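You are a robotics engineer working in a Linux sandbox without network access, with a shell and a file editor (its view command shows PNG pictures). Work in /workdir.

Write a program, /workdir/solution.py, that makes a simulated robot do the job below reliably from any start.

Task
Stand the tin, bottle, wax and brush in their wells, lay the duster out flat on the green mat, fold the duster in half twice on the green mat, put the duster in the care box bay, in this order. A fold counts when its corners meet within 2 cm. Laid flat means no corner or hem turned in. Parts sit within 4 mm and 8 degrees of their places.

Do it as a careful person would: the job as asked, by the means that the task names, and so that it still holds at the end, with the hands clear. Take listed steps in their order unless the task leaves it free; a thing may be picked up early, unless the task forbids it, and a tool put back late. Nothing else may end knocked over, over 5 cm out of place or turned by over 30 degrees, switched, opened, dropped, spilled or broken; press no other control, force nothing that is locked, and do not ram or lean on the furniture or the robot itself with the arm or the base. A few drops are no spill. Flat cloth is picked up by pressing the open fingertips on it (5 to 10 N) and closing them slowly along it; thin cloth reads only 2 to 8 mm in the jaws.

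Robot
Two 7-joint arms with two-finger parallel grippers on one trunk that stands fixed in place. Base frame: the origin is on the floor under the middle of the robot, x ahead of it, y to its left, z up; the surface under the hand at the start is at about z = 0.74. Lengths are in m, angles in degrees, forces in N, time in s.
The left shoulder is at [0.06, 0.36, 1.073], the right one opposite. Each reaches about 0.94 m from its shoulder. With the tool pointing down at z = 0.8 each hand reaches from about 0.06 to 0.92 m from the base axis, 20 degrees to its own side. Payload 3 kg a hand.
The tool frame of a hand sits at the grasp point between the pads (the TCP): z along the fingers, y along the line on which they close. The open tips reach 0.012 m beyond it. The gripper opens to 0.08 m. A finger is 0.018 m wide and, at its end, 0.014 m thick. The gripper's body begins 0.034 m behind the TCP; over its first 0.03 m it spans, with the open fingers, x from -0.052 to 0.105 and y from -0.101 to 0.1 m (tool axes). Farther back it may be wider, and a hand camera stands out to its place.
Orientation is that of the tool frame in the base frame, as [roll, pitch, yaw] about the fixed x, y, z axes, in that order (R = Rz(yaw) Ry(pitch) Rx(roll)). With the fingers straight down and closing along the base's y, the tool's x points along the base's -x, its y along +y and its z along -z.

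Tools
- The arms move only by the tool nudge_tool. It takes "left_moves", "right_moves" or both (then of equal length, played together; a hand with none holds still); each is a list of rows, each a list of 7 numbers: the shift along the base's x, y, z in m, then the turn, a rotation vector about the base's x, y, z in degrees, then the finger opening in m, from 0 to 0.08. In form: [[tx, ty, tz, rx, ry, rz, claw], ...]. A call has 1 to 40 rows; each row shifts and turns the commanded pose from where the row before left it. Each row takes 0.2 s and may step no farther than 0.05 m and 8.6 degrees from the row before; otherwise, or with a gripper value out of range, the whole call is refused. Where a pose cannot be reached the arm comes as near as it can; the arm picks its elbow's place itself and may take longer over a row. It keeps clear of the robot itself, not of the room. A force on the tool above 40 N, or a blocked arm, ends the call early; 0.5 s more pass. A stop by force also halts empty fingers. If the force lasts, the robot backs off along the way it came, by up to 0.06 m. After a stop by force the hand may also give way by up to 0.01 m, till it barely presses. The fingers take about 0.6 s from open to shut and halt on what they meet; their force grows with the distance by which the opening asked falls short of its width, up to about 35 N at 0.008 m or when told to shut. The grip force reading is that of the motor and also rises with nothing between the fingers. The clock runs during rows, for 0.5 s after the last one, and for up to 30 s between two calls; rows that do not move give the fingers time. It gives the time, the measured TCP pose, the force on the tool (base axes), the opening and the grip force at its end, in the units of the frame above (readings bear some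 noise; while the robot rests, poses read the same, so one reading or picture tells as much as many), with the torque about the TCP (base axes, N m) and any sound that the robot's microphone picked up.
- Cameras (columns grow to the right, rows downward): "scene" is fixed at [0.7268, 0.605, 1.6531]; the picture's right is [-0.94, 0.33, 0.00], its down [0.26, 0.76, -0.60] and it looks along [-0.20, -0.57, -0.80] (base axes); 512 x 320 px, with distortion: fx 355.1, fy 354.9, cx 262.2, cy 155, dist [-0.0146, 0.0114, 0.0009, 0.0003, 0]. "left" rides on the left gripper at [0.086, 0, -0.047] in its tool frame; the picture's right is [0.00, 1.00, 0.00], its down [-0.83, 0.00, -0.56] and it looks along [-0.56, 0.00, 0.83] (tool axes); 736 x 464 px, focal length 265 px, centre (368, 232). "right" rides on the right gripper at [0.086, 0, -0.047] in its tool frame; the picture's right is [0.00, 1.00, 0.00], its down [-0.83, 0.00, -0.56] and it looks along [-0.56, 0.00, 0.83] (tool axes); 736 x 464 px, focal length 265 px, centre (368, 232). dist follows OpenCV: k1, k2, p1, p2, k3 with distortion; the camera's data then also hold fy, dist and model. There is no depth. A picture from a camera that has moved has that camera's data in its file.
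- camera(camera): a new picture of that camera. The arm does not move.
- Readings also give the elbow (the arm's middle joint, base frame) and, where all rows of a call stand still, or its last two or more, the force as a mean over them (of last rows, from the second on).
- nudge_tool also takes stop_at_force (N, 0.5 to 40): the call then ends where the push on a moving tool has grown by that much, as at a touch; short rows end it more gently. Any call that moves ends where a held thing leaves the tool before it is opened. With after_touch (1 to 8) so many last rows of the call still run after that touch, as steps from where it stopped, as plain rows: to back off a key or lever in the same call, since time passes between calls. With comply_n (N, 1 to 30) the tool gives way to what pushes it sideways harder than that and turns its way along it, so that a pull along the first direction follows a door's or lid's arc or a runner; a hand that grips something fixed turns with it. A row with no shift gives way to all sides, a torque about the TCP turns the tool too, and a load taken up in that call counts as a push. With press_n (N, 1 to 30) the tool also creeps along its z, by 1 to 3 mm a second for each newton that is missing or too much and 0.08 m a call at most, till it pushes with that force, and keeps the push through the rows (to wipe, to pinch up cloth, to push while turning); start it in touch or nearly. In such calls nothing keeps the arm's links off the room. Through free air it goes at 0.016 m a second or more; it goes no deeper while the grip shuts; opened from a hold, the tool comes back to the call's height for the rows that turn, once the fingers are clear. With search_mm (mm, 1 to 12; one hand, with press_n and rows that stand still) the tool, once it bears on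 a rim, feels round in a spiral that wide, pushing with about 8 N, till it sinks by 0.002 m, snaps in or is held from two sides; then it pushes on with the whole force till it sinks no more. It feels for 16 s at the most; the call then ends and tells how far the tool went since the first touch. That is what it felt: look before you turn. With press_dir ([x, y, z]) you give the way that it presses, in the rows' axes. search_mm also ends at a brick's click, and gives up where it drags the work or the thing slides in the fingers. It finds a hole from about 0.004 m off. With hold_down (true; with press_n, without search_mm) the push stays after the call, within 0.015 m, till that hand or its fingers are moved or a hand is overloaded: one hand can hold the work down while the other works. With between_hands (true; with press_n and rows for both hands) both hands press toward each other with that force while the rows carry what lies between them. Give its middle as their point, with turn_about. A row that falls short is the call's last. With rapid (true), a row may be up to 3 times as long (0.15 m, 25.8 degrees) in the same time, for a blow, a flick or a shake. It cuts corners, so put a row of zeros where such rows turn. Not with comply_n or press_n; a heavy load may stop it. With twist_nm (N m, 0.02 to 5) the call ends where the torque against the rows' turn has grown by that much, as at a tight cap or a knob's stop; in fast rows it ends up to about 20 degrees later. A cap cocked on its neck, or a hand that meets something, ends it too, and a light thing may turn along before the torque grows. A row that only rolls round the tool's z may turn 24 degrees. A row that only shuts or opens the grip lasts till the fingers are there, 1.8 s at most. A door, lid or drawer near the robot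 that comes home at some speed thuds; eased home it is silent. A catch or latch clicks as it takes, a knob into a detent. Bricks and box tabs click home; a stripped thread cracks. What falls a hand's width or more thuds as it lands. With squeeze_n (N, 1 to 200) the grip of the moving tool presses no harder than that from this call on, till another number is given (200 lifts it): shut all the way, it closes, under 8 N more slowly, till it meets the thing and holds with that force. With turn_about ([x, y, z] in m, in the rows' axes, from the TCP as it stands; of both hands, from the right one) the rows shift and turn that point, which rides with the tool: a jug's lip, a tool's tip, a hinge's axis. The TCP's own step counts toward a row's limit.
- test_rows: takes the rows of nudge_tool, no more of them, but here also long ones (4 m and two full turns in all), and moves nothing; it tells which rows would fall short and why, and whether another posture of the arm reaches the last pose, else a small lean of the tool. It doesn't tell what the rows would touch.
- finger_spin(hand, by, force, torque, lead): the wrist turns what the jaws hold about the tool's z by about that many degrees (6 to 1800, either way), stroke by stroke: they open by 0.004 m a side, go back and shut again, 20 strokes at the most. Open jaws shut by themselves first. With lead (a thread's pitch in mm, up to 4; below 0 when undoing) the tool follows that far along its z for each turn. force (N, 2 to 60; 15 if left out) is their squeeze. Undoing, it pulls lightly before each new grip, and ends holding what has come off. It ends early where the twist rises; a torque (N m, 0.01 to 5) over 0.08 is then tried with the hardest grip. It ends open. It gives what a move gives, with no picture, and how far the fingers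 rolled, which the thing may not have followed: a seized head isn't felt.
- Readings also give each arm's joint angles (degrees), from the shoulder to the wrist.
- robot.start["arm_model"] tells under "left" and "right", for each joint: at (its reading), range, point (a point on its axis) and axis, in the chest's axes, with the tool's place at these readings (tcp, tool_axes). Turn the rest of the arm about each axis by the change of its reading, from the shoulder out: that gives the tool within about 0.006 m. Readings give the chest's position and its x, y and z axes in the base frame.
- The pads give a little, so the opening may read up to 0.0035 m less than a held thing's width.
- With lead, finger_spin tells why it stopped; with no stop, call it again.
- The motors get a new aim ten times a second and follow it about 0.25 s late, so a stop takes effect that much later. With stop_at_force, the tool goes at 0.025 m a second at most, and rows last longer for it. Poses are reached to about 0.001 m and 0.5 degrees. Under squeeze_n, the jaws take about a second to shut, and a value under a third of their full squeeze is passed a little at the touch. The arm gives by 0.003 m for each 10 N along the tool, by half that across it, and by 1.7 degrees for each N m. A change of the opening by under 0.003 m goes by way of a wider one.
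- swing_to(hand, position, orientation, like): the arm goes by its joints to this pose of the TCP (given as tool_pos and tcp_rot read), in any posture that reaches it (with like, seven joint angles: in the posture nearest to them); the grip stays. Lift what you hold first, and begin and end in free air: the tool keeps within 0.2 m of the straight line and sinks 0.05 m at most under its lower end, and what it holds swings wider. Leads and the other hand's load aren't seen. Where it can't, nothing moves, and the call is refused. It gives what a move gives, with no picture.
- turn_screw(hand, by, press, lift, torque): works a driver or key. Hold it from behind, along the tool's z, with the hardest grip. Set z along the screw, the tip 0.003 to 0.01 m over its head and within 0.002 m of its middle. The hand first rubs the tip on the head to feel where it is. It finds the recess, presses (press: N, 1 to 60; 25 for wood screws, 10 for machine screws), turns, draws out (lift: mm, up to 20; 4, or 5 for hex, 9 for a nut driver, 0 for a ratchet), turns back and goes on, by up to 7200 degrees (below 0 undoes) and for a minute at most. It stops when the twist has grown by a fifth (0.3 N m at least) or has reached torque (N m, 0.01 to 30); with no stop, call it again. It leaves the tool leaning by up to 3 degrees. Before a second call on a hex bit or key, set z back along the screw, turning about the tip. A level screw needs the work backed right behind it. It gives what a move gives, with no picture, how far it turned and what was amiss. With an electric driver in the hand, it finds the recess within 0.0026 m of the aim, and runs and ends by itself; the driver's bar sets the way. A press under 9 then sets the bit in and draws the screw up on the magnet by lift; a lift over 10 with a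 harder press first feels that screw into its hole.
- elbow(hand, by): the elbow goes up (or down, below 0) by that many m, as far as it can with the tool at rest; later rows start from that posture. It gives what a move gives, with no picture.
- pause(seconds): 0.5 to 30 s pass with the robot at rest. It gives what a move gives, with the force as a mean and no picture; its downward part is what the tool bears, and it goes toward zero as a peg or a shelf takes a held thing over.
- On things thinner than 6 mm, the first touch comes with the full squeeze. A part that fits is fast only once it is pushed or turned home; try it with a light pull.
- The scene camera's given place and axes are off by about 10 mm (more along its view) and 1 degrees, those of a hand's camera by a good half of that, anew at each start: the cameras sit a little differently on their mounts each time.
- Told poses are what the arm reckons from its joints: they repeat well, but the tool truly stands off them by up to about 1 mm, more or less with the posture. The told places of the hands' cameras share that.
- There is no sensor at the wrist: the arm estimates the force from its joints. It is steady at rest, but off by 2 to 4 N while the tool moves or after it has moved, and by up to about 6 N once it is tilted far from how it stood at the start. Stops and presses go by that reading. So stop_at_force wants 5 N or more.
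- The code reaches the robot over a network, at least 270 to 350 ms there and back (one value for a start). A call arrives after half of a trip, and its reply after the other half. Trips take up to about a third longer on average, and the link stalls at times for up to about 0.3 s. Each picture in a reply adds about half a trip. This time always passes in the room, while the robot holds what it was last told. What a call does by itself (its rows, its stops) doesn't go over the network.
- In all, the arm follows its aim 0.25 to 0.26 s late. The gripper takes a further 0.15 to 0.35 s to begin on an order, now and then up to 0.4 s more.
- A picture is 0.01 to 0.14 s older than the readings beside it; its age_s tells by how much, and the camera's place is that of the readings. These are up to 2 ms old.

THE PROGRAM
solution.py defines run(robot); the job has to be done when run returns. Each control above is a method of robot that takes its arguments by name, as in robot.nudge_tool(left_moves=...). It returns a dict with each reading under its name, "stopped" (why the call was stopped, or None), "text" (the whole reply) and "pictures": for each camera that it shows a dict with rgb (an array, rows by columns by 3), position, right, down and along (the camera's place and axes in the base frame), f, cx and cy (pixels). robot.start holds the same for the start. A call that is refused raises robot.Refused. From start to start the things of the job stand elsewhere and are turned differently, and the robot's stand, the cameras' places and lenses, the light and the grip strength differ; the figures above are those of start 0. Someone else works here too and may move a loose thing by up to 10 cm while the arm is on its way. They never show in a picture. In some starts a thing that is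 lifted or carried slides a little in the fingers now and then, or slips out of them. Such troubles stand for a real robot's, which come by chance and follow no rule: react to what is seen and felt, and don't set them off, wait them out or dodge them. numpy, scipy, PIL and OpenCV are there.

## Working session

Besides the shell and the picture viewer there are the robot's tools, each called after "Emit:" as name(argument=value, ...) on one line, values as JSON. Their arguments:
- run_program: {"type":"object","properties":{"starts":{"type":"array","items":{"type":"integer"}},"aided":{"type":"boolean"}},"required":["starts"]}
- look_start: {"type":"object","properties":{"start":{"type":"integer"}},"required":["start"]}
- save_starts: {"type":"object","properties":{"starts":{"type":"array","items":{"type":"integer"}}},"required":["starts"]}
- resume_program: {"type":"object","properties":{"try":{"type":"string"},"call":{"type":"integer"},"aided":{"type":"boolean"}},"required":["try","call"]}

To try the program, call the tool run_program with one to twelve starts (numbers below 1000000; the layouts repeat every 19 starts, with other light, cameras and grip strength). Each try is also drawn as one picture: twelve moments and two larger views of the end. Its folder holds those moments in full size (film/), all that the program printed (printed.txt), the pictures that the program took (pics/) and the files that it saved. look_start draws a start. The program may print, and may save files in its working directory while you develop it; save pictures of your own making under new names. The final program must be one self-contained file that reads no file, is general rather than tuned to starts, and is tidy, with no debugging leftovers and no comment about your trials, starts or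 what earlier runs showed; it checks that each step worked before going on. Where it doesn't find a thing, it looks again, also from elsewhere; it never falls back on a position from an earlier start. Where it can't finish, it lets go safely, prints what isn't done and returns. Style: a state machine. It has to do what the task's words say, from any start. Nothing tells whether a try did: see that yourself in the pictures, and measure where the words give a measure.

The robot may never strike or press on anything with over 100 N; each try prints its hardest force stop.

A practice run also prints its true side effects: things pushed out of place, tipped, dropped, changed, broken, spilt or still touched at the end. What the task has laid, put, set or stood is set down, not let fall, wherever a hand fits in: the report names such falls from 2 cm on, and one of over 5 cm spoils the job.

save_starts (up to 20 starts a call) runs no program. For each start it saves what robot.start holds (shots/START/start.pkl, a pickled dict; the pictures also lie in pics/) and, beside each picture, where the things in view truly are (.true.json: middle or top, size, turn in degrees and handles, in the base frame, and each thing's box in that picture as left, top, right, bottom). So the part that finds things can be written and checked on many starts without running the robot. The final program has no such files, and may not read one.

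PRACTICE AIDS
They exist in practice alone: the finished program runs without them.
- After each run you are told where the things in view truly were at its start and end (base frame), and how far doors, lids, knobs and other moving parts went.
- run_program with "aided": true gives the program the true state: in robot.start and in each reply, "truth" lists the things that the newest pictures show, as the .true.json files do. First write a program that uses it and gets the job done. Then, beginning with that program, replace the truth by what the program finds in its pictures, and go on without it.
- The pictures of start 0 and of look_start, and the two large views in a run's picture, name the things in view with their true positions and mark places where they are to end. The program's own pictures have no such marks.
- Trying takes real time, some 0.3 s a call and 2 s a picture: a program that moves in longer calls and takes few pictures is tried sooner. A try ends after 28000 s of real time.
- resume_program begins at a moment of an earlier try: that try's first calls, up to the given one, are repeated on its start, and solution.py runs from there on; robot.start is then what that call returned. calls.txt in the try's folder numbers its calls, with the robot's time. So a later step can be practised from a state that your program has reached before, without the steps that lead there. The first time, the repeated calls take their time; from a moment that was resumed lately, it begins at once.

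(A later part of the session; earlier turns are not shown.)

View /workdir/v/m.png

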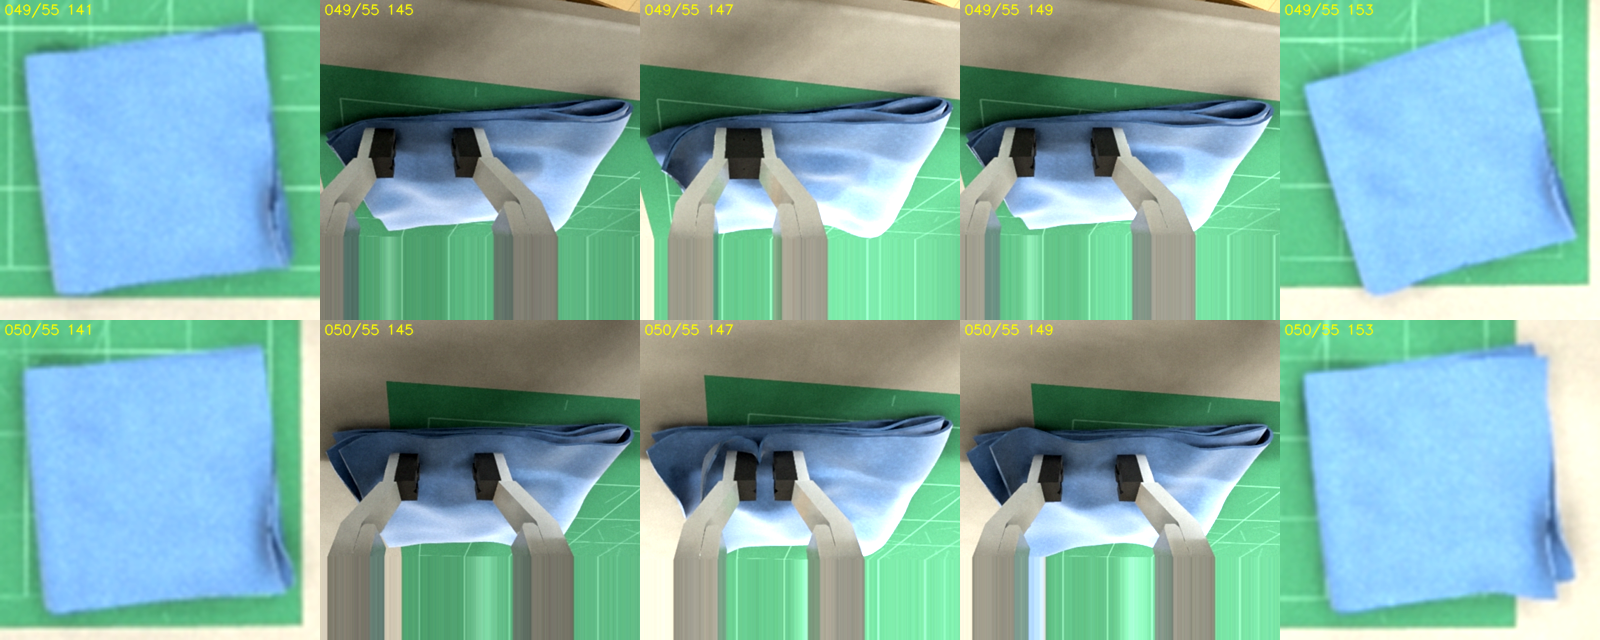

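```bash
cd /workdir; wc -l src/*.py; cat variants.txt; cat queue.txt; cat src/h_cloth.py
```

```text
    93 src/a_head.py
   158 src/b_arms.py
   241 src/c_view.py
   105 src/d_bench.py
   208 src/d_parts.py
    48 src/devbase.py
   190 src/e_plan.py
    99 src/exp1.py
    20 src/exp2.py
    19 src/exp3.py
    20 src/exp4.py
    26 src/exp5.py
     8 src/exp6.py
   135 src/f_outline.py
   240 src/g_seat.py
   599 src/h_cloth.py
   177 src/i_job.py
   199 src/old_d_parts.py
   192 src/old_e_plan.py
   238 src/old_g_seat.py
   306 src/old_h_cloth1.py
   372 src/old_h_cloth2.py
   401 src/old_h_cloth3.py
   410 src/old_h_cloth4.py
   445 src/old_h_cloth5.py
   454 src/old_h_cloth6.py
   529 src/old_h_cloth7.py
    16 src/x1.py
    18 src/x2.py
    31 src/x3.py
    15 src/x4.py
  6012 total
{'all':dict(skip=1,layings=9,setbacks=5,cycles=1,real=900,once=1), **{k:dict(s=0.33) for k in (27,30,34)}, **{k:dict(s=0.2,roll=20,lead=15) for k in (65,68,36)}, **{k:dict(s=0.2) for k in (84,53,64)}, **{k:dict(s=0.14,roll=25,lead=25) for k in (103,55,66)}}



# ------------------------------------------------------------------ holding the duster

# How to pinch: the opening, the TCP's way in from the edge, the layers under the fingers, and the
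# least width which tells that they are all held.  A scoop leans so that its outer finger runs on
# the mat, and slides inwards by `anchor` half openings so that its inner one pins the layers.
Bite = namedtuple("Bite", "jaw inset layers least lean anchor", defaults=(0, 0))
Hold = namedtuple("Hold", "pose bite slide", defaults=(np.zeros(3),))
EMPTY = 0.0008
TIP_BITE = Bite(0.045, 0.022, 2, EMPTY)
HEM_BITE = Bite(0.04, 0.012, 1, EMPTY)
PEEL_BITE = Bite(0.04, 0.034, 2, EMPTY)
MIDDLE_BITE = Bite(0.036, 0.0, 1, 0.0015)
END_SCOOP = Bite(0.04, 0.013, 2, 0.00265, 2.5, 1.2)
CORNER_BITE = Bite(0.07, 0.024, 1, 0.0026)
LEAST_SPAN = 0.17
TIGHT, ROOMY = 0.18, 0.215
LAY_Z = TABLE_Z + 0.03
V = {}  # DEV


def edge_hold(p, outward, prefer, bite):
    """The hold whose jaws close across an edge at p, with its yaw nearest to the one given."""
    R = turn(bite.lean * left_of(outward)) @ tool(prefer + wrap(bearing(outward) + 90 - prefer, 180))
    return Hold(Pose(p - bite.inset * outward, R), bite, -bite.anchor / 2 * outward)


def yaw_of(pose):
    return tilt_and_yaw(pose.R)[1]


def on_tiptoe(pose, jaw, z):
    """The pose, raised or lowered until the lowest point of the hand is at this height."""
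    return raised(pose, z - placed(pose, hand_points(jaw))[:, 2].min())


def elbow_room(poses):
    """How far apart the middle lines of the two arms are."""
    return cdist(*map(arm_balls, poses, poses.values())).min() if len(poses) == 2 else np.inf


def splayed(poses):
    """The poses of two hands, their wrists swung apart as far as the arms need."""
    for _ in range(6):
        if elbow_room(poses) > ROOMY:
            break
        axis = left_of(unit(poses["left"].p - poses["right"].p))
        swung = {h: Pose(pose.p, turn(3 * SIDE[h] * axis) @ pose.R) for h, pose in poses.items()}
        poses = {h: swung[h] if within_reach(h, swung[h], 0.005) else poses[h] for h in poses}
    return poses


def abreast(middle, z, heading, span):
    """A way point for both hands side by side, with their jaws closing along the heading."""
    return {h: (at_height(middle + SIDE[h] * span / 2 * compass(heading + 90), z), heading - 90 * SIDE[h])
            for h in HANDS}


class Cloth:
    """Sees the duster, pinches it up, carries it and lets it go."""

    def __init__(self, bench):
        self.bench, self.arms = bench, bench.arms
        self.outline = None
        self.holds = {}
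        self.missed = []
        self.last_held = None

    def on_mat(self, x, y, z=TABLE_Z):
        """A point given from the middle of the mat, along its edges as seen from the robot."""
        return at_height(placed(self.bench.mat, (x, y, 0)), z)

    def leftward(self):
        """How far left of the mat's middle the duster should lie, for the left hand's sake."""
        return np.clip(norm((self.bench.mat.p - shoulder("left"))[:2]) - 0.76, 0, 0.027)

    def obstacles(self):
        return Planner(self.bench.box, self.bench.parts, None).obstacles(None)

    def look(self, spot=None):
        """Take the duster's outline from straight above."""
        spot = (self.on_mat(-0.08, 0) if spot is None else spot) + 0.003 * UP
        for aside in (*ASIDE, (0, 0.35, 0), (0, -0.25, 0)):
            hand = "left" if (spot + aside)[1] > max(0.0, self.bench.mat.p[1] + 0.2) else "right"
            view = self.bench.look(hand, eye_pose(spot + aside, 180, 0, 0.42))
            try:
                self.outline = Outline(view, at_height(spot + aside, spot[2]), 0.42)
            except Setback:
                continue
            log('outline', self.outline.area / SQUARE ** 2, self.outline.whole, [(np.round(c.p[:2], 3).tolist(), round(c.angle), np.round(c.runs, 2).tolist(), round(c.blunt * 1000)) for c in self.outline.corners()]); log_cloth(self.bench.robot)  # DEV
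            if self.outline.whole:
                return
            spot = self.outline.middle - [0.09, 0, 0]
        raise Setback("the duster is not wholly in sight")

    def reaching(self, hand, p, yaw):
        """The pose with the least lean at which the hand gets to a point, or None."""
        heading, obstacles = bearing(p - shoulder(hand)), self.obstacles()
        for lean, swerve in itertools.product(sorted(range(-30, 61, 3), key=abs), (0, 15, -15, 30, -30)):
            pose = Pose(p, tool(yaw, lean, heading + swerve))
            if (within_reach(hand, pose, 0.005) and spare_reach(hand, pose) < 0.45
                    and gap_to(obstacles, placed(pose, HAND_BODY)) > 0.008):
                return pose

    def posed(self, way):
        """The way points with a pose wherever they give a hand only a point and a yaw."""
        way = [{h: goal if isinstance(goal, Pose) else self.reaching(h, *goal) for h, goal in point.items()}
               for point in way]
        if not all(all(point.values()) for point in way):
            raise Setback("the way for the duster is out of reach")
        return [splayed(point) for point in way]

    def touching(self, hold):
        """The pose of a hold when the fingertips are just over the cloth."""
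        ground = ground_level(self.bench.box, hold.pose.p)
        return on_tiptoe(hold.pose, hold.bite.jaw, ground + 0.002 + 0.0008 * hold.bite.layers)

    def workable(self, holds, way_on=lambda poses: []):
        """The holds, leaning about their closing lines no more than reach and room ask; or None.

        Two hands must also be able to go on together along way_on(their poses).
        """
        obstacles, choices = self.obstacles(), {h: [] for h in holds}
        for (hand, hold), lean in itertools.product(holds.items(), (0, 9, -9, 18, -18, 27, -27)):
            hold = hold._replace(pose=Pose(hold.pose.p, turn(lean * hold.pose.R[:, 1]) @ hold.pose.R))
            low = self.touching(hold)
            if within_reach(hand, low, 0.005) and gap_to(obstacles, placed(low, hand_points(hold.bite.jaw))) > 0.002:
                choices[hand].append((lean ** 2, hold, low))
        ranked = []
        for choice in itertools.product(*choices.values()):
            leans, chosen, poses = (dict(zip(holds, column)) for column in zip(*choice))
            if elbow_room(poses) > TIGHT:
                ranked.append((sum(leans.values()) + 8000 * max(0, ROOMY - elbow_room(poses)), chosen, poses))
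        for _, chosen, poses in sorted(ranked, key=lambda entry: entry[0])[:3]:
            if len(holds) == 1 or self.arms.can_follow(*self.arms.overhead(**poses), *self.posed(way_on(poses))):
                return chosen

    def misses_at(self, p):
        return sum(norm((p - spot)[:2]) < 0.035 for spot in self.missed)

    def pinch(self, holds):
        """Press open fingertips on the cloth and close them slowly, after a last look at it.

        Fingers that straddle a narrow tip stay just clear of the bare mat instead.
        """
        arms, earlier = self.arms, self.missed
        self.missed = earlier + [hold.pose.p for hold in holds.values()]
        arms.park(*[h for h in HANDS if h not in holds])
        above = {h: Pose(at_height(hold.pose.p, 0.84), hold.pose.R) for h, hold in holds.items()}
        arms.move(*arms.overhead(**above), *[still(h) for h in holds])
        low, pressing = {}, []
        for hand, hold in holds.items():
            close = Outline(self.bench.picture(hand), hold.pose.p, 0.1)
            shift = self.outline.correction(close, hold.pose.p)
            low[hand] = Pose(self.touching(hold).p + shift, hold.pose.R)
            tips = placed(hold.pose, [(0, s * (hold.bite.jaw / 2 + 0.005), 0) for s in (1, -1)])
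            log('shift', hand, shift * 1000, [round(self.outline.depth(p) * 1000) for p in tips], 'lean', round(norm(tilt_and_yaw(hold.pose.R)[0])))  # DEV
            if max(map(self.outline.depth, tips)) > 0.008:
                pressing.append(hand)
        arms.move({**{h: at_height(low[h].p, 0.82) for h in holds},
                   **{h + "_jaw": holds[h].bite.jaw for h in holds}, "rows": 2},
                  {h: raised(low[h], 0.012) for h in holds}, {**low, "step": 0.004}, step=0.02)
        self.holds = holds
        self.close([h for h in holds if h not in pressing], -0.0015)
        self.close(pressing, 0, press_n=8)
        log('pinched', [arms.width(h) * 1000 for h in holds], pressing); log_cloth(self.bench.robot)  # DEV
        if all(arms.width(h) > hold.bite.least for h, hold in holds.items()):
            arms.feel({h: raised(arms.aim[h], 0.02) for h in holds}, *[still(h) for h in holds], step=0.01)
        log('lifted', [arms.width(h) * 1000 for h in holds])  # DEV
        missed = [hold.pose.p for h, hold in holds.items() if arms.width(h) <= hold.bite.least]
        self.missed = earlier + missed if missed else []
        if missed:
            raise Setback("the fingers did not take up the cloth")

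    def close(self, hands, settle, **options):
        """Shut jaws at an even pace: the rows creep, so that none of them waits for the fingers."""
        arms, holds = self.arms, self.holds
        for _ in range(3 if hands else 0):
            start = {h: raised(arms.aim[h], settle) for h in hands}
            jaw = {h: min(arms.width(h), holds[h].bite.jaw) for h in hands}
            count = max(1, int(min(jaw.values()) / 0.0039))
            stopped = arms.feel({**start, **{h + "_jaw": jaw[h] for h in hands}, "rows": 3}, *[
                {**{h: placed(start[h], (0.0003 * (k % 2), 0, 0)) + k / count * jaw[h] * holds[h].slide for h in hands},
                 **{h + "_jaw": (1 - k / count) * jaw[h] for h in hands}}
                for k in range(1, count + 1)], {**dict.fromkeys(hands), "rows": 4}, **options)
            if not stopped:
                return
            if "left the tool" not in stopped:
                raise Setback(stopped)
            settle = 0

    def carry(self, way, step):
        """Take the cloth through way points, and check that it is still held."""
        arms = self.arms
        arms.move(*self.posed(way), step=step)
        arms.aim.update({h: arms.pose(h) for h in self.holds})
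        if min(map(arms.width, self.holds)) < EMPTY:
            raise Setback("the duster has slipped out of the jaws")

    def let_go(self, ahead=None):
        """Open the jaws; with a way ahead, stroke the hem that they held out flat."""
        arms, holds = self.arms, self.holds
        arms.move({**{h + "_jaw": 0.025 for h in holds}, "rows": 4})
        self.holds, self.last_held = {}, [arms.aim[h].p for h in holds] if len(holds) == 2 else None
        if ahead is not None:
            arms.feel(*[{h: self.skimming(h, arms.aim[h].p + s * ahead) for h in holds}
                        for s in np.arange(0, 0.041, 0.0133)], step=0.015)
        arms.move({h: raised(arms.aim[h], 0.08) for h in holds}, step=0.025)

    def skimming(self, hand, p):
        """The pose in which the hand passes as low over the cloth as it can, or None."""
        for z in TABLE_Z + np.arange(0.018, 0.04, 0.006):
            pose = self.reaching(hand, at_height(p, z), yaw_of(self.arms.aim[hand]))
            if pose and placed(pose, hand_points(0.025))[:, 2].min() > TABLE_Z + 0.003:
                return pose

    def put_down(self):
        """Lay whatever the hands still hold of the duster down, and open them."""
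        arms = self.arms
        holding = [h for h in self.holds if arms.width(h) > EMPTY]
        if holding and arms.aim[holding[-1]].p[2] > 0.85:
            hand = holding[-1]
            arms.move({OTHER[hand] + "_jaw": 0.04, "rows": 4})
            self.holds = {hand: self.holds[hand]}
            arms.park(OTHER[hand])
            self.draw_out()
        elif self.holds:
            arms.feel({h: at_height(arms.aim[h].p, min(LAY_Z, arms.aim[h].p[2] + 0.003)) for h in self.holds},
                      step=0.01, stop_at_force=10)
            self.let_go()

    def draw_out(self):
        """Hang the duster from the one hand that holds it, and draw it out across the mat."""
        (hand,) = self.holds
        now, yaw = self.arms.aim[hand], -90 * SIDE[hand]
        line = np.clip(0.57 - self.bench.mat.p[0], -0.08, 0.0)
        start = self.on_mat(line, 0.2, 1.16)
        end = self.on_mat(line - 0.03, -0.22 if hand == "right" else 0.0, LAY_Z)
        self.carry([{hand: (at_height(now.p, max(0.9, now.p[2])), yaw_of(now))},
                    {hand: (at_height((now.p + start) / 2, 1.17), yaw)}, {hand: (start, yaw)}], 0.045)
        self.carry([{hand: (start + s * (end - start), yaw)} for s in np.linspace(0, 1, 6)[1:]], 0.035)
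        self.let_go()


# ------------------------------------------------------------------ laying the duster out

# A way to lift the duster by both hands: its middle will hang `aside` to the left of them, and
# its lower end `depth` below them.
Lift = namedtuple("Lift", "worth holds is_hem aside depth")
HANGING = SQUARE - 0.03


class Spreading:
    """Opens the duster by hanging it between both hands, at last by the two ends of one hem."""

    def __init__(self, cloth):
        self.cloth, self.arms = cloth, cloth.arms

    def choose(self):
        """The most promising lift that the hands can make, or None."""
        cloth = self.cloth
        for lift in sorted((*self.hem_lifts(), *self.tip_lifts()), key=lambda lift: -lift.worth):
            left, right = (lift.holds[h].pose.p for h in HANDS)
            if (abs(wrap(bearing(left - right) - 90)) < 80 and norm(left - right) > LEAST_SPAN - 0.01
                    and max(map(cloth.misses_at, (left, right))) < 3):
                holds = cloth.workable(lift.holds, lambda poses: self.rise(lift, poses))
                if holds:
                    return lift._replace(holds=holds)

    def step(self):
        cloth, outline = self.cloth, self.cloth.outline
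        self.arms.park("left")
        lift = self.choose()
        if lift:
            log('ACT', 'hem' if lift.is_hem else 'tip', *[h.pose.p[:2] for h in lift.holds.values()], round(lift.worth, 3))  # DEV
< truncated lines 312-390 >
... better."""
        outline = self.cloth.outline
        corners = list(filter(is_square, outline.corners()))
        for ends in itertools.combinations(outline.tips(), 2):
            ends = sorted(ends, key=lambda p: -p[1])
            along, span, holds = unit(ends[0] - ends[1]), norm(ends[0] - ends[1]), {}
            if span < LEAST_SPAN + 0.02 or self.is_last_fold(*ends):
                continue
            worth = min(span, 0.25, 0.56 - span)
            for hand, p in zip(HANDS, ends):
                holds[hand] = self.tip_hold(p, unit(unit(outline.jut(p)) + SIDE[hand] * along))
                worth += 2 * norm(outline.jut(p)) - 0.03 * self.cloth.misses_at(p)
                for corner in corners:
                    k = int(np.argmin([SIDE[hand] * arm @ along for arm in corner.arms]))
                    arm = corner.arms[k]
                    if norm(corner.p - p) < 0.015 and outline.area > 0.33 * SQUARE ** 2 and -SIDE[hand] * arm @ along > 0.8:
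                        holds[hand] = self.hem_hold(hand, corner.p + 0.016 * arm, (2 * k - 1) * left_of(arm))
                        worth += 0.03
            yield Lift(worth, holds, False, 0.0, HANGING)

    def overreach(self, lift, near, aside):
        """How far beyond its reach the left hand would end in laying the duster down from here."""
        span = norm(lift.holds["left"].pose.p - lift.holds["right"].pose.p)
        end = self.cloth.on_mat(near + lift.depth + 0.03 * lift.is_hem, aside + span / 2)
        return norm((end - shoulder("left"))[:2]) - 0.85

    def foot(self, lift):
        """Where on the mat the lower end of the hanging duster is to come to rest."""
        near = np.clip(0.46 - self.cloth.bench.mat.p[0], 0.022 - MAT_HALF - 0.03 * (not lift.is_hem), 0.07 - MAT_HALF)
        aside = self.cloth.leftward() - lift.aside
        return np.array([max(near - 1.25 * max(0, self.overreach(lift, near, aside)), -0.035 - MAT_HALF), aside])

    def rise(self, lift, poses):
        """Way points that lift the duster from these poses until it hangs square to the mat."""
        left, right = (poses[h].p for h in HANDS)
        middle, heading, span = (left + right) / 2, bearing(left - right) - 90, norm(left - right) - 0.003
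        start, ahead = self.cloth.on_mat(*self.foot(lift) - [0.06, 0]), bearing(self.cloth.bench.mat.R[:, 0])
        return [{h: Pose(p, poses[h].R) for h, (p, _) in abreast(middle, 0.82, heading, span).items()}] + [
            abreast(middle + s * (start - middle), min(TABLE_Z + HANGING + 0.055, 0.87 + 0.45 * s),
                    heading + s * (ahead - heading), span) for s in (0.35, 0.6, 0.8, 1)]

    def span(self):
        return norm(self.arms.pose("left").p - self.arms.pose("right").p)

    def pull_taut(self, heading):
        """Draw the hands apart until the duster between them pulls."""
        arms, room = self.arms, (0.38 - self.span()) * compass(heading + 90)
        arms.feel({h: arms.aim[h].p + SIDE[h] * room / 2 for h in HANDS}, step=0.002, stop_at_force=6)
        log('taut', self.span(), bool(arms.reading['stopped']), arms.reading['left_ft_force'], arms.reading['right_ft_force'])  # DEV

    def lay_by_two(self, lift):
        """Hang the duster between both hands and lay it down, moving away from the robot."""
        cloth, arms, ahead = self.cloth, self.arms, bearing(self.cloth.bench.mat.R[:, 0])
        cloth.pinch(lift.holds)
        cloth.carry(self.rise(lift, {h: arms.pose(h) for h in HANDS}), 0.04)
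        (near, aside), span, depth = self.foot(lift), self.span(), lift.depth
        if not lift.is_hem:
            self.pull_taut(ahead)
            span = self.span() - 0.006
            depth *= min(1, (SQUARE - 0.025) / span)
            aside = min(aside, 0.155 - span / 2)
        log('hanging', span); log_cloth(cloth.bench.robot)  # DEV
        start = cloth.on_mat(near - 0.06, aside, TABLE_Z + depth + 0.035)
        for short in np.arange(0, 0.05, 0.01):
            end = cloth.on_mat(near + depth - short, aside, LAY_Z + short)
            if cloth.reaching("left", *abreast(end, end[2], ahead, span)["left"]):
                break
        log('foot', near, aside, short)  # DEV
        cloth.carry([abreast(p, p[2], ahead, span) for p in np.linspace(start, end, 8)], 0.03)
        cloth.let_go(compass(ahead) if lift.is_hem else None)


# ------------------------------------------------------------------ folding and stowing the duster

class Folding:
    """Halves the duster from far to near and then from left to right, and takes it to the bay."""

    def __init__(self, cloth):
        self.cloth, self.arms = cloth, cloth.arms

    def lies_folded(self, folds):
        """Whether the outline is that of the duster with so many neat folds."""
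        outline = self.cloth.outline
        ring, sides = outline.quadrangle(), outline.sides()
        wanted = SQUARE / np.array([(1, 1), (1, 2), (2, 2)][folds] * 2)
        log('sides', folds, (sides - wanted) * 1000, outline.area / np.prod(wanted[:2]), 'corner gaps', [round(-outline.depth(p) * 1000) for p in ring])  # DEV
        if folds == 0:
            return (abs(sides - wanted).max() < 0.014 and outline.area > 0.945 * SQUARE ** 2
                    and min(map(outline.depth, ring)) > -0.011)
        return abs(sides - wanted).max() < 0.02 and abs(outline.area / np.prod(wanted[:2]) - 1) < 0.12

    def lies_on_mat(self):
        mat = self.cloth.bench.mat
        return abs((self.cloth.outline.points - mat.p) @ mat.R)[:, :2].max() < MAT_HALF

    def lies_in_bay(self):
        box = self.cloth.bench.box
        x, y, _ = ((self.cloth.outline.points - box.p) @ box.R).T
        return x.min() > BOX_WALL - BOX_HALF[0] and x.max() < INSERT_X and abs(y).max() < BOX_HALF[1] - BOX_WALL

    def side_points(self, share):
        """Points on the left and the right edge, this share of the way from the near edge."""
        near_left, near_right, far_right, far_left = self.cloth.outline.quadrangle()
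        return near_left + share * (far_left - near_left), near_right + share * (far_right - near_right)

    def first_holds(self):
        """Holds near both ends of the line that halves the flat duster, or None."""
        left, right = self.side_points(0.5)
        along = unit(left - right)
        return self.cloth.workable({
            h: edge_hold(p - SIDE[h] * V.get('in1', 0.035) * along, left_of(along), -90 * SIDE[h], V.get('bite1', MIDDLE_BITE))
            for h, p in zip(HANDS, (left, right))})

    def fold_once(self, holds):
        """Lift the duster along its middle, and lay the two halves down together."""
        cloth, mat = self.cloth, self.cloth.bench.mat
        cloth.pinch(holds)
        starts = {h: self.arms.pose(h) for h in HANDS}
        span = norm(starts["left"].p - starts["right"].p) - 0.002
        length = (SQUARE - holds["left"].bite.jaw) / 2
        near, top = np.clip(0.45 - mat.p[0], 0.025 - MAT_HALF, 0.08 - MAT_HALF), TABLE_Z + length + 0.04
        cloth.carry([{h: (at_height(pose.p, top), yaw_of(pose)) for h, pose in starts.items()}], 0.025)
        log('hanging', [self.arms.width(h) * 1000 for h in starts]); log_cloth(cloth.bench.robot)  # DEV
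        way = [(near - 0.06, top)] + [(near + length - (length + 0.06) * s, TABLE_Z + 0.018 + length * s ** 0.8)
                                      for s in np.linspace(1, 0, 7)]
        cloth.carry([abreast(cloth.on_mat(x, cloth.leftward()), z, bearing(mat.R[:, 0]), span) for x, z in way], 0.025)
        log('laid'); log_cloth(cloth.bench.robot)  # DEV
        cloth.let_go()

    def scoop(self, p, outward, bite):
        """The hold that takes up all layers of an edge; it leans more where one has failed."""
        return edge_hold(p, outward, 0, bite._replace(lean=bite.lean + 1.5 * min(2, self.cloth.misses_at(p))))

    def fold_again(self):
        """Scoop up both layers of the left end, and take them over to the right one."""
        cloth, arms, bite = self.cloth, self.arms, V.get('bite2', END_SCOOP)
        left, right = self.side_points(V.get('s', 0.44))
        across = unit(right - left)
        cloth.pinch({"right": self.scoop(left, -across, bite)})
        start = placed(arms.pose("right"), (0, 0, 0.012))
        end = right - (bite.inset + bite.jaw / 2 - V.get('bias2', -0.001)) * across - V.get('biasx', 0.003) * left_of(across)

        def tips_at(p, height, lean, swing=0):
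            R = turn(swing * V.get('lead', 0) * -UP) @ turn(swing * V.get('roll', 0) * across) @ tool(bearing(across) + 90, lean, bearing(-across))
            return {"right": Pose(at_height(p, TABLE_Z + height) - 0.012 * R[:, 2], R)}

        cloth.carry([tips_at(start + (s + (1 - np.cos(np.pi * s)) / 2) / 2 * (end - start),
                             0.004 + 0.01 * s + V.get('arch', 0.05) * np.sin(np.pi * s), np.interp(s, (0, 0.15, 0.5), (0, 5, 25)),
                             np.interp(s, (0, 0.3, 0.75, 1), (0, 1, 1, 0)))
                     for s in np.linspace(0, 1, 12)[1:]], 0.025)
        log('laid', [arms.width('right') * 1000]); log_cloth(cloth.bench.robot)  # DEV
        cloth.holds, cloth.last_held = {}, None
        arms.move({**tips_at(end + 0.012 * across, 0.014, 25), "right_jaw": 0.02, "rows": 4})
        arms.move(tips_at(end + 0.06 * across, 0.014, 25), tips_at(end + 0.06 * across, 0.09, 0), step=0.015)

    def fold_by_middle(self):
        cloth, arms, bite = self.cloth, self.arms, V.get('bite2', MIDDLE_BITE._replace(layers=2))
        left, right = self.side_points(V.get('s', 0.5))
        middle, across = (left + right) / 2, unit(right - left)
        cloth.pinch({"right": edge_hold(middle, across, 0, bite)})
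        yaw, length = yaw_of(arms.aim["right"]), V.get('length', (SQUARE - bite.jaw) / 2)
        top = TABLE_Z + length + 0.04
        for z in (TABLE_Z + 0.07, top):
            cloth.carry([{"right": (at_height(middle, z), yaw)}], 0.025)
            log('hanging', [arms.width('right') * 1000]); dev_pic(cloth.bench.robot, 'scene'); dev_pic(cloth.bench.robot, 'right'); log_cloth(cloth.bench.robot)  # DEV
        end = middle - 0.06 * across
        way = [(length + 0.06, top)] + [((length + 0.06) * s, TABLE_Z + 0.018 + length * s ** 0.8) for s in np.linspace(1, 0, 7)]
        cloth.carry([{"right": (at_height(end + d * across, z), yaw)} for d, z in way], 0.025)
        log('laid', [0]); log_cloth(cloth.bench.robot)  # DEV
        cloth.let_go()

    def smooth(self):
        """Stroke the top layer's end out, and bend it once against the crease that the scoop has left."""
        cloth, arms = self.cloth, self.arms
        left, right = self.side_points(V.get('ss', 0.08))
        across = unit(right - left)
        hold = edge_hold(right, across, 0, V.get('bite3', Bite(0.03, 0.021, 4, 0)))
        low = cloth.touching(hold)
        inside = Pose(low.p - 0.04 * across, low.R)
        arms.move(*arms.overhead(right=raised(inside, 0.05)), {"right_jaw": hold.bite.jaw})
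        arms.move({"right": raised(inside, 0.002)}, {"right": raised(low, 0.002), "step": 0.01}, {"right": low, "rows": 2}, step=0.012)
        log('stroked'); dev_pic(cloth.bench.robot, 'right'); log_cloth(cloth.bench.robot)  # DEV
        cloth.holds = {"right": hold}
        cloth.close(["right"], 0, press_n=6)
        log('pinched', [arms.width('right') * 1000]); dev_pic(cloth.bench.robot, 'right'); log_cloth(cloth.bench.robot)  # DEV
        cloth.holds, start = {}, raised(arms.aim["right"], -V.get('dig', 0.0005))
        arms.feel(*[{"right": placed(start, (0.0003 * (k % 2), 0, 0)), "right_jaw": k / 8 * hold.bite.jaw} for k in range(1, 9)], still("right", 4))
        log('opened'); dev_pic(cloth.bench.robot, 'right'); log_cloth(cloth.bench.robot)  # DEV
        arms.move({"right": raised(start, 0.08)}, step=0.02)

    def crimp(self):
        """Pinch the four loose corners together, so that they nest."""
        cloth = self.cloth
        if V.get('smooth', 1): return self.smooth()
        _, loose, _, closed = cloth.outline.quadrangle()
        inward, bite = unit(closed - loose), V.get('crimp', CORNER_BITE)
        holds = cloth.workable({"right": Hold(Pose(loose + bite.inset * inward, tool(bearing(inward))), bite)})
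        if holds:
            cloth.pinch(holds)
            cloth.carry([{"right": holds["right"].pose._replace(p=at_height(self.arms.aim["right"].p, TABLE_Z + 0.017))}], 0.01)
            cloth.let_go()

    def corner_height(self):
        """How high the loose corner of the twice folded duster stands, by a low look over it."""
        cloth = self.cloth
        _, corner, far_right, _ = cloth.outline.quadrangle()
        hand = "left" if corner[1] > cloth.bench.mat.p[1] + MAT_HALF else "right"
        view = cloth.bench.look(hand, Pose(corner + (0.1, 0.02, 0.08), tool(180)))
        low = Outline(view, corner, 0.12)
        points = low.points[low.true & (abs(low.points[:, 1] - corner[1] - 0.005) < 0.035)]
        beyond = ((corner - points) @ unit(far_right - corner)).max()
        eye = view.eye.p - corner
        log('corner height', beyond * 1000, 1000 * eye[2] * beyond / (beyond + eye[0]))  # DEV
        return eye[2] * beyond / (beyond + eye[0])

    def stow(self):
        """Take the folded duster by its closed corner, and draw it low over the rim into the bay.

        Where neither hand can go all the way, the right one draws it nearer to the left one.
        Tells whether the duster has come to the bay.
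        """
        cloth, box = self.cloth, self.cloth.bench.box
        _, loose, _, closed = cloth.outline.quadrangle()
        outward, ahead = unit(closed - loose), unit(box.R[:, 0] + box.R[:, 1])
        hold = Hold(Pose(closed - CORNER_BITE.inset * outward, tool(bearing(outward))), CORNER_BITE)
        end, yaw = placed(box, BAY_MIDDLE + [-0.004, -0.01, 0.02]) + 0.071 * ahead, bearing(ahead) - 15
        for hand in HANDS:
            holds = cloth.workable({hand: hold})
            ends = [cloth.reaching(hand, end + lift * UP, yaw) for lift in np.arange(0, 0.03, 0.005)]
            ends = [pose for pose in ends if pose and placed(pose, HAND_BODY)[:, 2].min() > TABLE_Z + 0.03]
            if holds and ends:
                break
        if not holds:
            raise Setback("the folded duster is out of reach")
        cloth.pinch(holds)
        start, z = self.arms.pose(hand).p, TABLE_Z + 0.07
        if ends:
            way = [{hand: (at_height(p, z), yaw)} for p in (start + 0.03 * outward, end - 0.19 * ahead, end - 0.1 * ahead)]
            way += [{hand: (at_height(end - 0.04 * ahead, z - 0.01), yaw)}, {hand: ends[0]}]
        else:
            way = [{hand: (at_height(start + 0.07 * box.R[:, 1], LAY_Z), bearing(outward))}]
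        cloth.carry(way, 0.025)
        log('laid', [self.arms.width(hand) * 1000], hand, bool(ends), tilt_and_yaw(self.arms.aim[hand].R)[0]); log_cloth(cloth.bench.robot)  # DEV
        cloth.let_go()
        return bool(ends)
```

```bash
cd /workdir; cat src/i_job.py; cat src/devbase.py
```

```text
# ------------------------------------------------------------------ the job

MOST_SETBACKS, MOST_LAYINGS = 40, 40


class Job:
    """The state machine: each state does one step, and gives the state that comes next."""

    def __init__(self, robot):
        self.robot, self.arms = robot, Arms(robot)
        self.bench = Bench(robot, self.arms)
        self.cloth = Cloth(self.bench)
        self.spreading, self.folding = Spreading(self.cloth), Folding(self.cloth)
        self.seating = None
        self.folds, self.crimped, self.stowed = 0, False, False
        self.setbacks = self.layings = 0
        self.cycles = 0  # DEV

    def run(self):
        state = self.survey
        while state:
            if time.time() - self.robot.t0 > V.get('real', 1e9) and state == self.spread_duster: return  # DEV
            try:
                state = state()
            except (Setback, self.robot.Refused) as trouble:
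                print(f"Setback: {trouble}")
                log('SETBACK', trouble)  # DEV
                self.setbacks += 1
                if self.setbacks >= V.get('setbacks', 99): return  # DEV
                state = self.recover if self.setbacks < MOST_SETBACKS else self.give_up
                if self.setbacks > MOST_SETBACKS + 2:
                    state = self.report

    def survey(self):
        if V.get('exp'): restore(self.bench, V['run']); exec(open('/workdir/src/' + V['exp']).read(), {**globals(), 'job': self, 'A': self.arms, 'C': self.cloth, 'F': self.folding, 'robot': self.robot}); return None  # DEV
        if V.get('run'): restore(self.bench, V['run']); self.folds = V.get('folds', 0); self.bench.seated = set(PARTS); return self.judge_duster  # DEV
        self.bench.survey(self.setbacks)
        if V.get('skip'): self.bench.seated = set(PARTS); self.bench.parts = {}; return self.judge_duster  # DEV
        return self.choose_part

    def review(self):
        if V.get('skip'): return self.finish if self.stowed else self.judge_duster  # DEV
        self.bench.overview(self.setbacks)
        return self.choose_part

    def choose_part(self):
        for name, part in PARTS.items():
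            if name not in self.bench.seated:
                if name not in self.bench.parts:
                    raise Setback(f"the {name} is not in sight")
                self.seating = Seating(self.bench, part)
                return self.pick_part
        if V.get('parts'): return self.finish  # DEV
        return self.finish if self.stowed else self.judge_duster

    def pick_part(self):
        self.seating.pick()
        return self.carry_part

    def carry_part(self):
        self.seating.carry()
        return self.seat_part

    def seat_part(self):
        self.seating.set_down()
        return self.review

    def judge_duster(self):
        """Look at the duster, and go on from how it truly lies."""
        self.cloth.look()
        folding = self.folding
        if self.folds == 2 and self.cloth.outline.area < 0.4 * SQUARE ** 2:
            if ground_level(self.bench.box, self.cloth.outline.middle) > TABLE_Z:
                return self.check_bay
            if not self.crimped and V.get('docrimp', 1) and folding.lies_folded(2):
                return self.crimp_corners
            return self.stow_duster if folding.lies_folded(2) else self.unfold_duster
        self.folds = min(self.folds, 1)
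        if self.folds == 1 and folding.lies_folded(1):
            return self.fold_again
        if self.folds and V.get('once'): return None  # DEV
        self.folds = 0
        if folding.lies_folded(0):
            return self.fold_once if folding.lies_on_mat() else self.slide_duster
        return self.spread_duster

    def unfold_duster(self):
        log('ACT unfold')  # DEV
        self.cycles += 1  # DEV
        if self.cycles >= V.get('cycles', 99): return None  # DEV
        self.folds = 0
        self.spreading.unfold()
        return self.judge_duster

    def slide_duster(self):
        log('ACT slide')  # DEV
        self.layings += 1
        if self.layings >= V.get('layings', 99): return None  # DEV
        self.spreading.slide()
        return self.judge_duster

    def spread_duster(self):
        if self.layings >= V.get('layings', 99): return None  # DEV
        if self.layings == MOST_LAYINGS:
            return self.give_up
        self.layings += 1
        self.spreading.step()
        return self.judge_duster

    def fold_once(self):
        log('ACT fold1')  # DEV
        if V.get('nofold'): return None  # DEV
        holds = self.folding.first_holds()
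        if holds is None:
            return self.spread_duster
        self.folding.fold_once(holds)
        self.folds = 1
        return self.judge_duster

    def fold_again(self):
        log('ACT fold2')  # DEV
        self.folding.fold_by_middle() if V.get('mid') else self.folding.fold_again()
        self.folds, self.crimped = 2, False
        return self.judge_duster

    def crimp_corners(self):
        log('ACT crimp')  # DEV
        self.crimped = True
        self.folding.crimp()
        return self.judge_duster

    def stow_duster(self):
        log('ACT stow')  # DEV
        if V.get('nostow'): return None  # DEV
        return self.check_bay if self.folding.stow() else self.judge_duster

    def check_bay(self):
        self.cloth.look(placed(self.bench.box, BAY_MIDDLE - [0.04, 0, 0]))
        log('in bay', self.folding.lies_in_bay(), (self.cloth.outline.middle - placed(self.bench.box, BAY_MIDDLE)) * 1000)  # DEV
        if not (self.folding.lies_folded(2) and self.folding.lies_in_bay()) or V.get('force'):
            return self.unfold_duster
        self.stowed = True
        return self.review

    def recover(self):
        """Set down what the hands hold, and lift them clear for a new look."""
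        self.free_hands()
        return self.survey if self.bench.mat is None else self.review

    def free_hands(self):
        if self.seating:
            self.seating.put_back()
        self.cloth.put_down()
        low = {h: raised(pose, 0.07) for h, pose in self.arms.aim.items() if pose.p[2] < 0.85}
        if low:
            self.arms.feel(low, step=0.02)

    def give_up(self):
        self.free_hands()
        return self.finish

    def finish(self):
        self.arms.park(*HANDS)
        return self.report

    def report(self):
        undone = [f"the {name} is not in its well" for name in PARTS if name not in self.bench.seated]
        if not self.stowed:
            undone += [f"the duster has {self.folds} of its 2 folds and is not stowed in the bay"]
        print("Not done: " + "; ".join(undone) if undone else "The job is done.")


def run(robot):
    robot = Spy(robot); V.update(variant() if robot.start['t'] < 1 else pop_variant())  # DEV
    Job(robot).run()


import os, re, time, pickle
def log(*a):
    with open('log.txt','a') as f: f.write(' '.join(str(np.round(x,4).tolist()) if isinstance(x,(np.ndarray,float)) else str(x) for x in a)+'\n')
def start_no(): return int(re.findall(r'start(\d+)',os.getcwd())[-1])
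class Spy:
    def __init__(s,robot):
        s.r=robot; s.start=robot.start; s.Refused=robot.Refused; s.n=0; s.last=robot.start; s.truth={}; s.note(robot.start); s.t0=time.time()
    def note(s,o):
        for t in o.get('truth',[]): s.truth[t['name']]=t
    def __getattr__(s,name):
        def f(**k):
            o=getattr(s.r,name)(**k); s.n+=1; s.note(o)
            if name=='camera':
                d=s.truth.get('duster')
                import glob
                fs=sorted(glob.glob('pics/*.png'))
                log(f"#{s.n} pic {os.path.basename(fs[-1]) if fs else ''}")
                if fs:
                    with open('shots.pkl','ab') as g: pickle.dump(dict(file=fs[-1],n=s.n,truth=dict(s.truth),now=[t['name'] for t in o.get('truth',[])],jaw=s.last.get(k['camera']+'_width',0.08)),g)
            elif name=='test_rows':
                if 'short' in o['text']: log(f"#{s.n} test",o['text'][:200])
            else:
                s.last=o
                for h in HANDS:
                    if h+'_moves' in k or name!='nudge_tool':
                        log(f"#{s.n} t={o['t']} r={time.time()-s.t0:.0f} {h} {o[h+'_tool_pos']} rot {o[h+'_tcp_rot']} F {o[h+'_ft_force']} w {o[h+'_width']} q {[round(x) for x in o[h+'_joint angles']]}",{a:b for a,b in k.items() if 'moves' not in a} or '',o['stopped'] or '')
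            return o
        return f

TN={'tin':'dubbin tin','bottle':'oil bottle','wax':'wax block','brush':'horsehair brush'}
def off_truth(robot,part,pose):
    t=robot.truth.get(TN[part.name])
    if pose is None or t is None: return None if pose is None else np.round(pose.p,4).tolist()
    c=placed(pose,part.middle); return 'ERR',np.round((c-t['centre'])*1e3,1).tolist()+([] if part.is_round else [round(wrap(bearing(pose.R[:,0])-t['yaw']-90,180),1)])+([] if pose.R[2,2]>0.9 else ['LYING'])
def log_cloth(robot):
    d=robot.truth.get('duster')
    if d:
        c=np.array(d['own_corners']); D=np.linalg.norm(c[:,None]-c,axis=2)*1e3
        log('   TRUE',d['lies_open'],d['own_corners'],'top',d['top_z'],'' if np.sort(D.ravel())[7]>60 else f'all {D.max():.0f}' if D.max()<100 else f'pairs {np.sort(D.ravel())[4:8:2].round()}')
def dev_pic(robot,c): robot.camera(camera=c)
def restore(B,d):
    B.errors,B.casts,mat,box=pickle.load(open(f'/workdir/runs/{d}/cal.dev','rb')); B.mat,B.box=Pose(*mat),Pose(*box)
def pop_variant():
    L=open('/workdir/queue.txt').read().strip().split('\n'); open('/workdir/queue.txt','w').write('\n'.join(L[1:])+'\n'); log('VARIANT',L[0]); print(L[0]); return {**dict(skip=1,setbacks=1,layings=0),**eval('dict('+L[0]+')')}
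def variant():
    L=eval(open('/workdir/variants.txt').read()); v={**L.get('all',{}),**L.get(start_no(),{})}; log('VARIANT',v); return v
```

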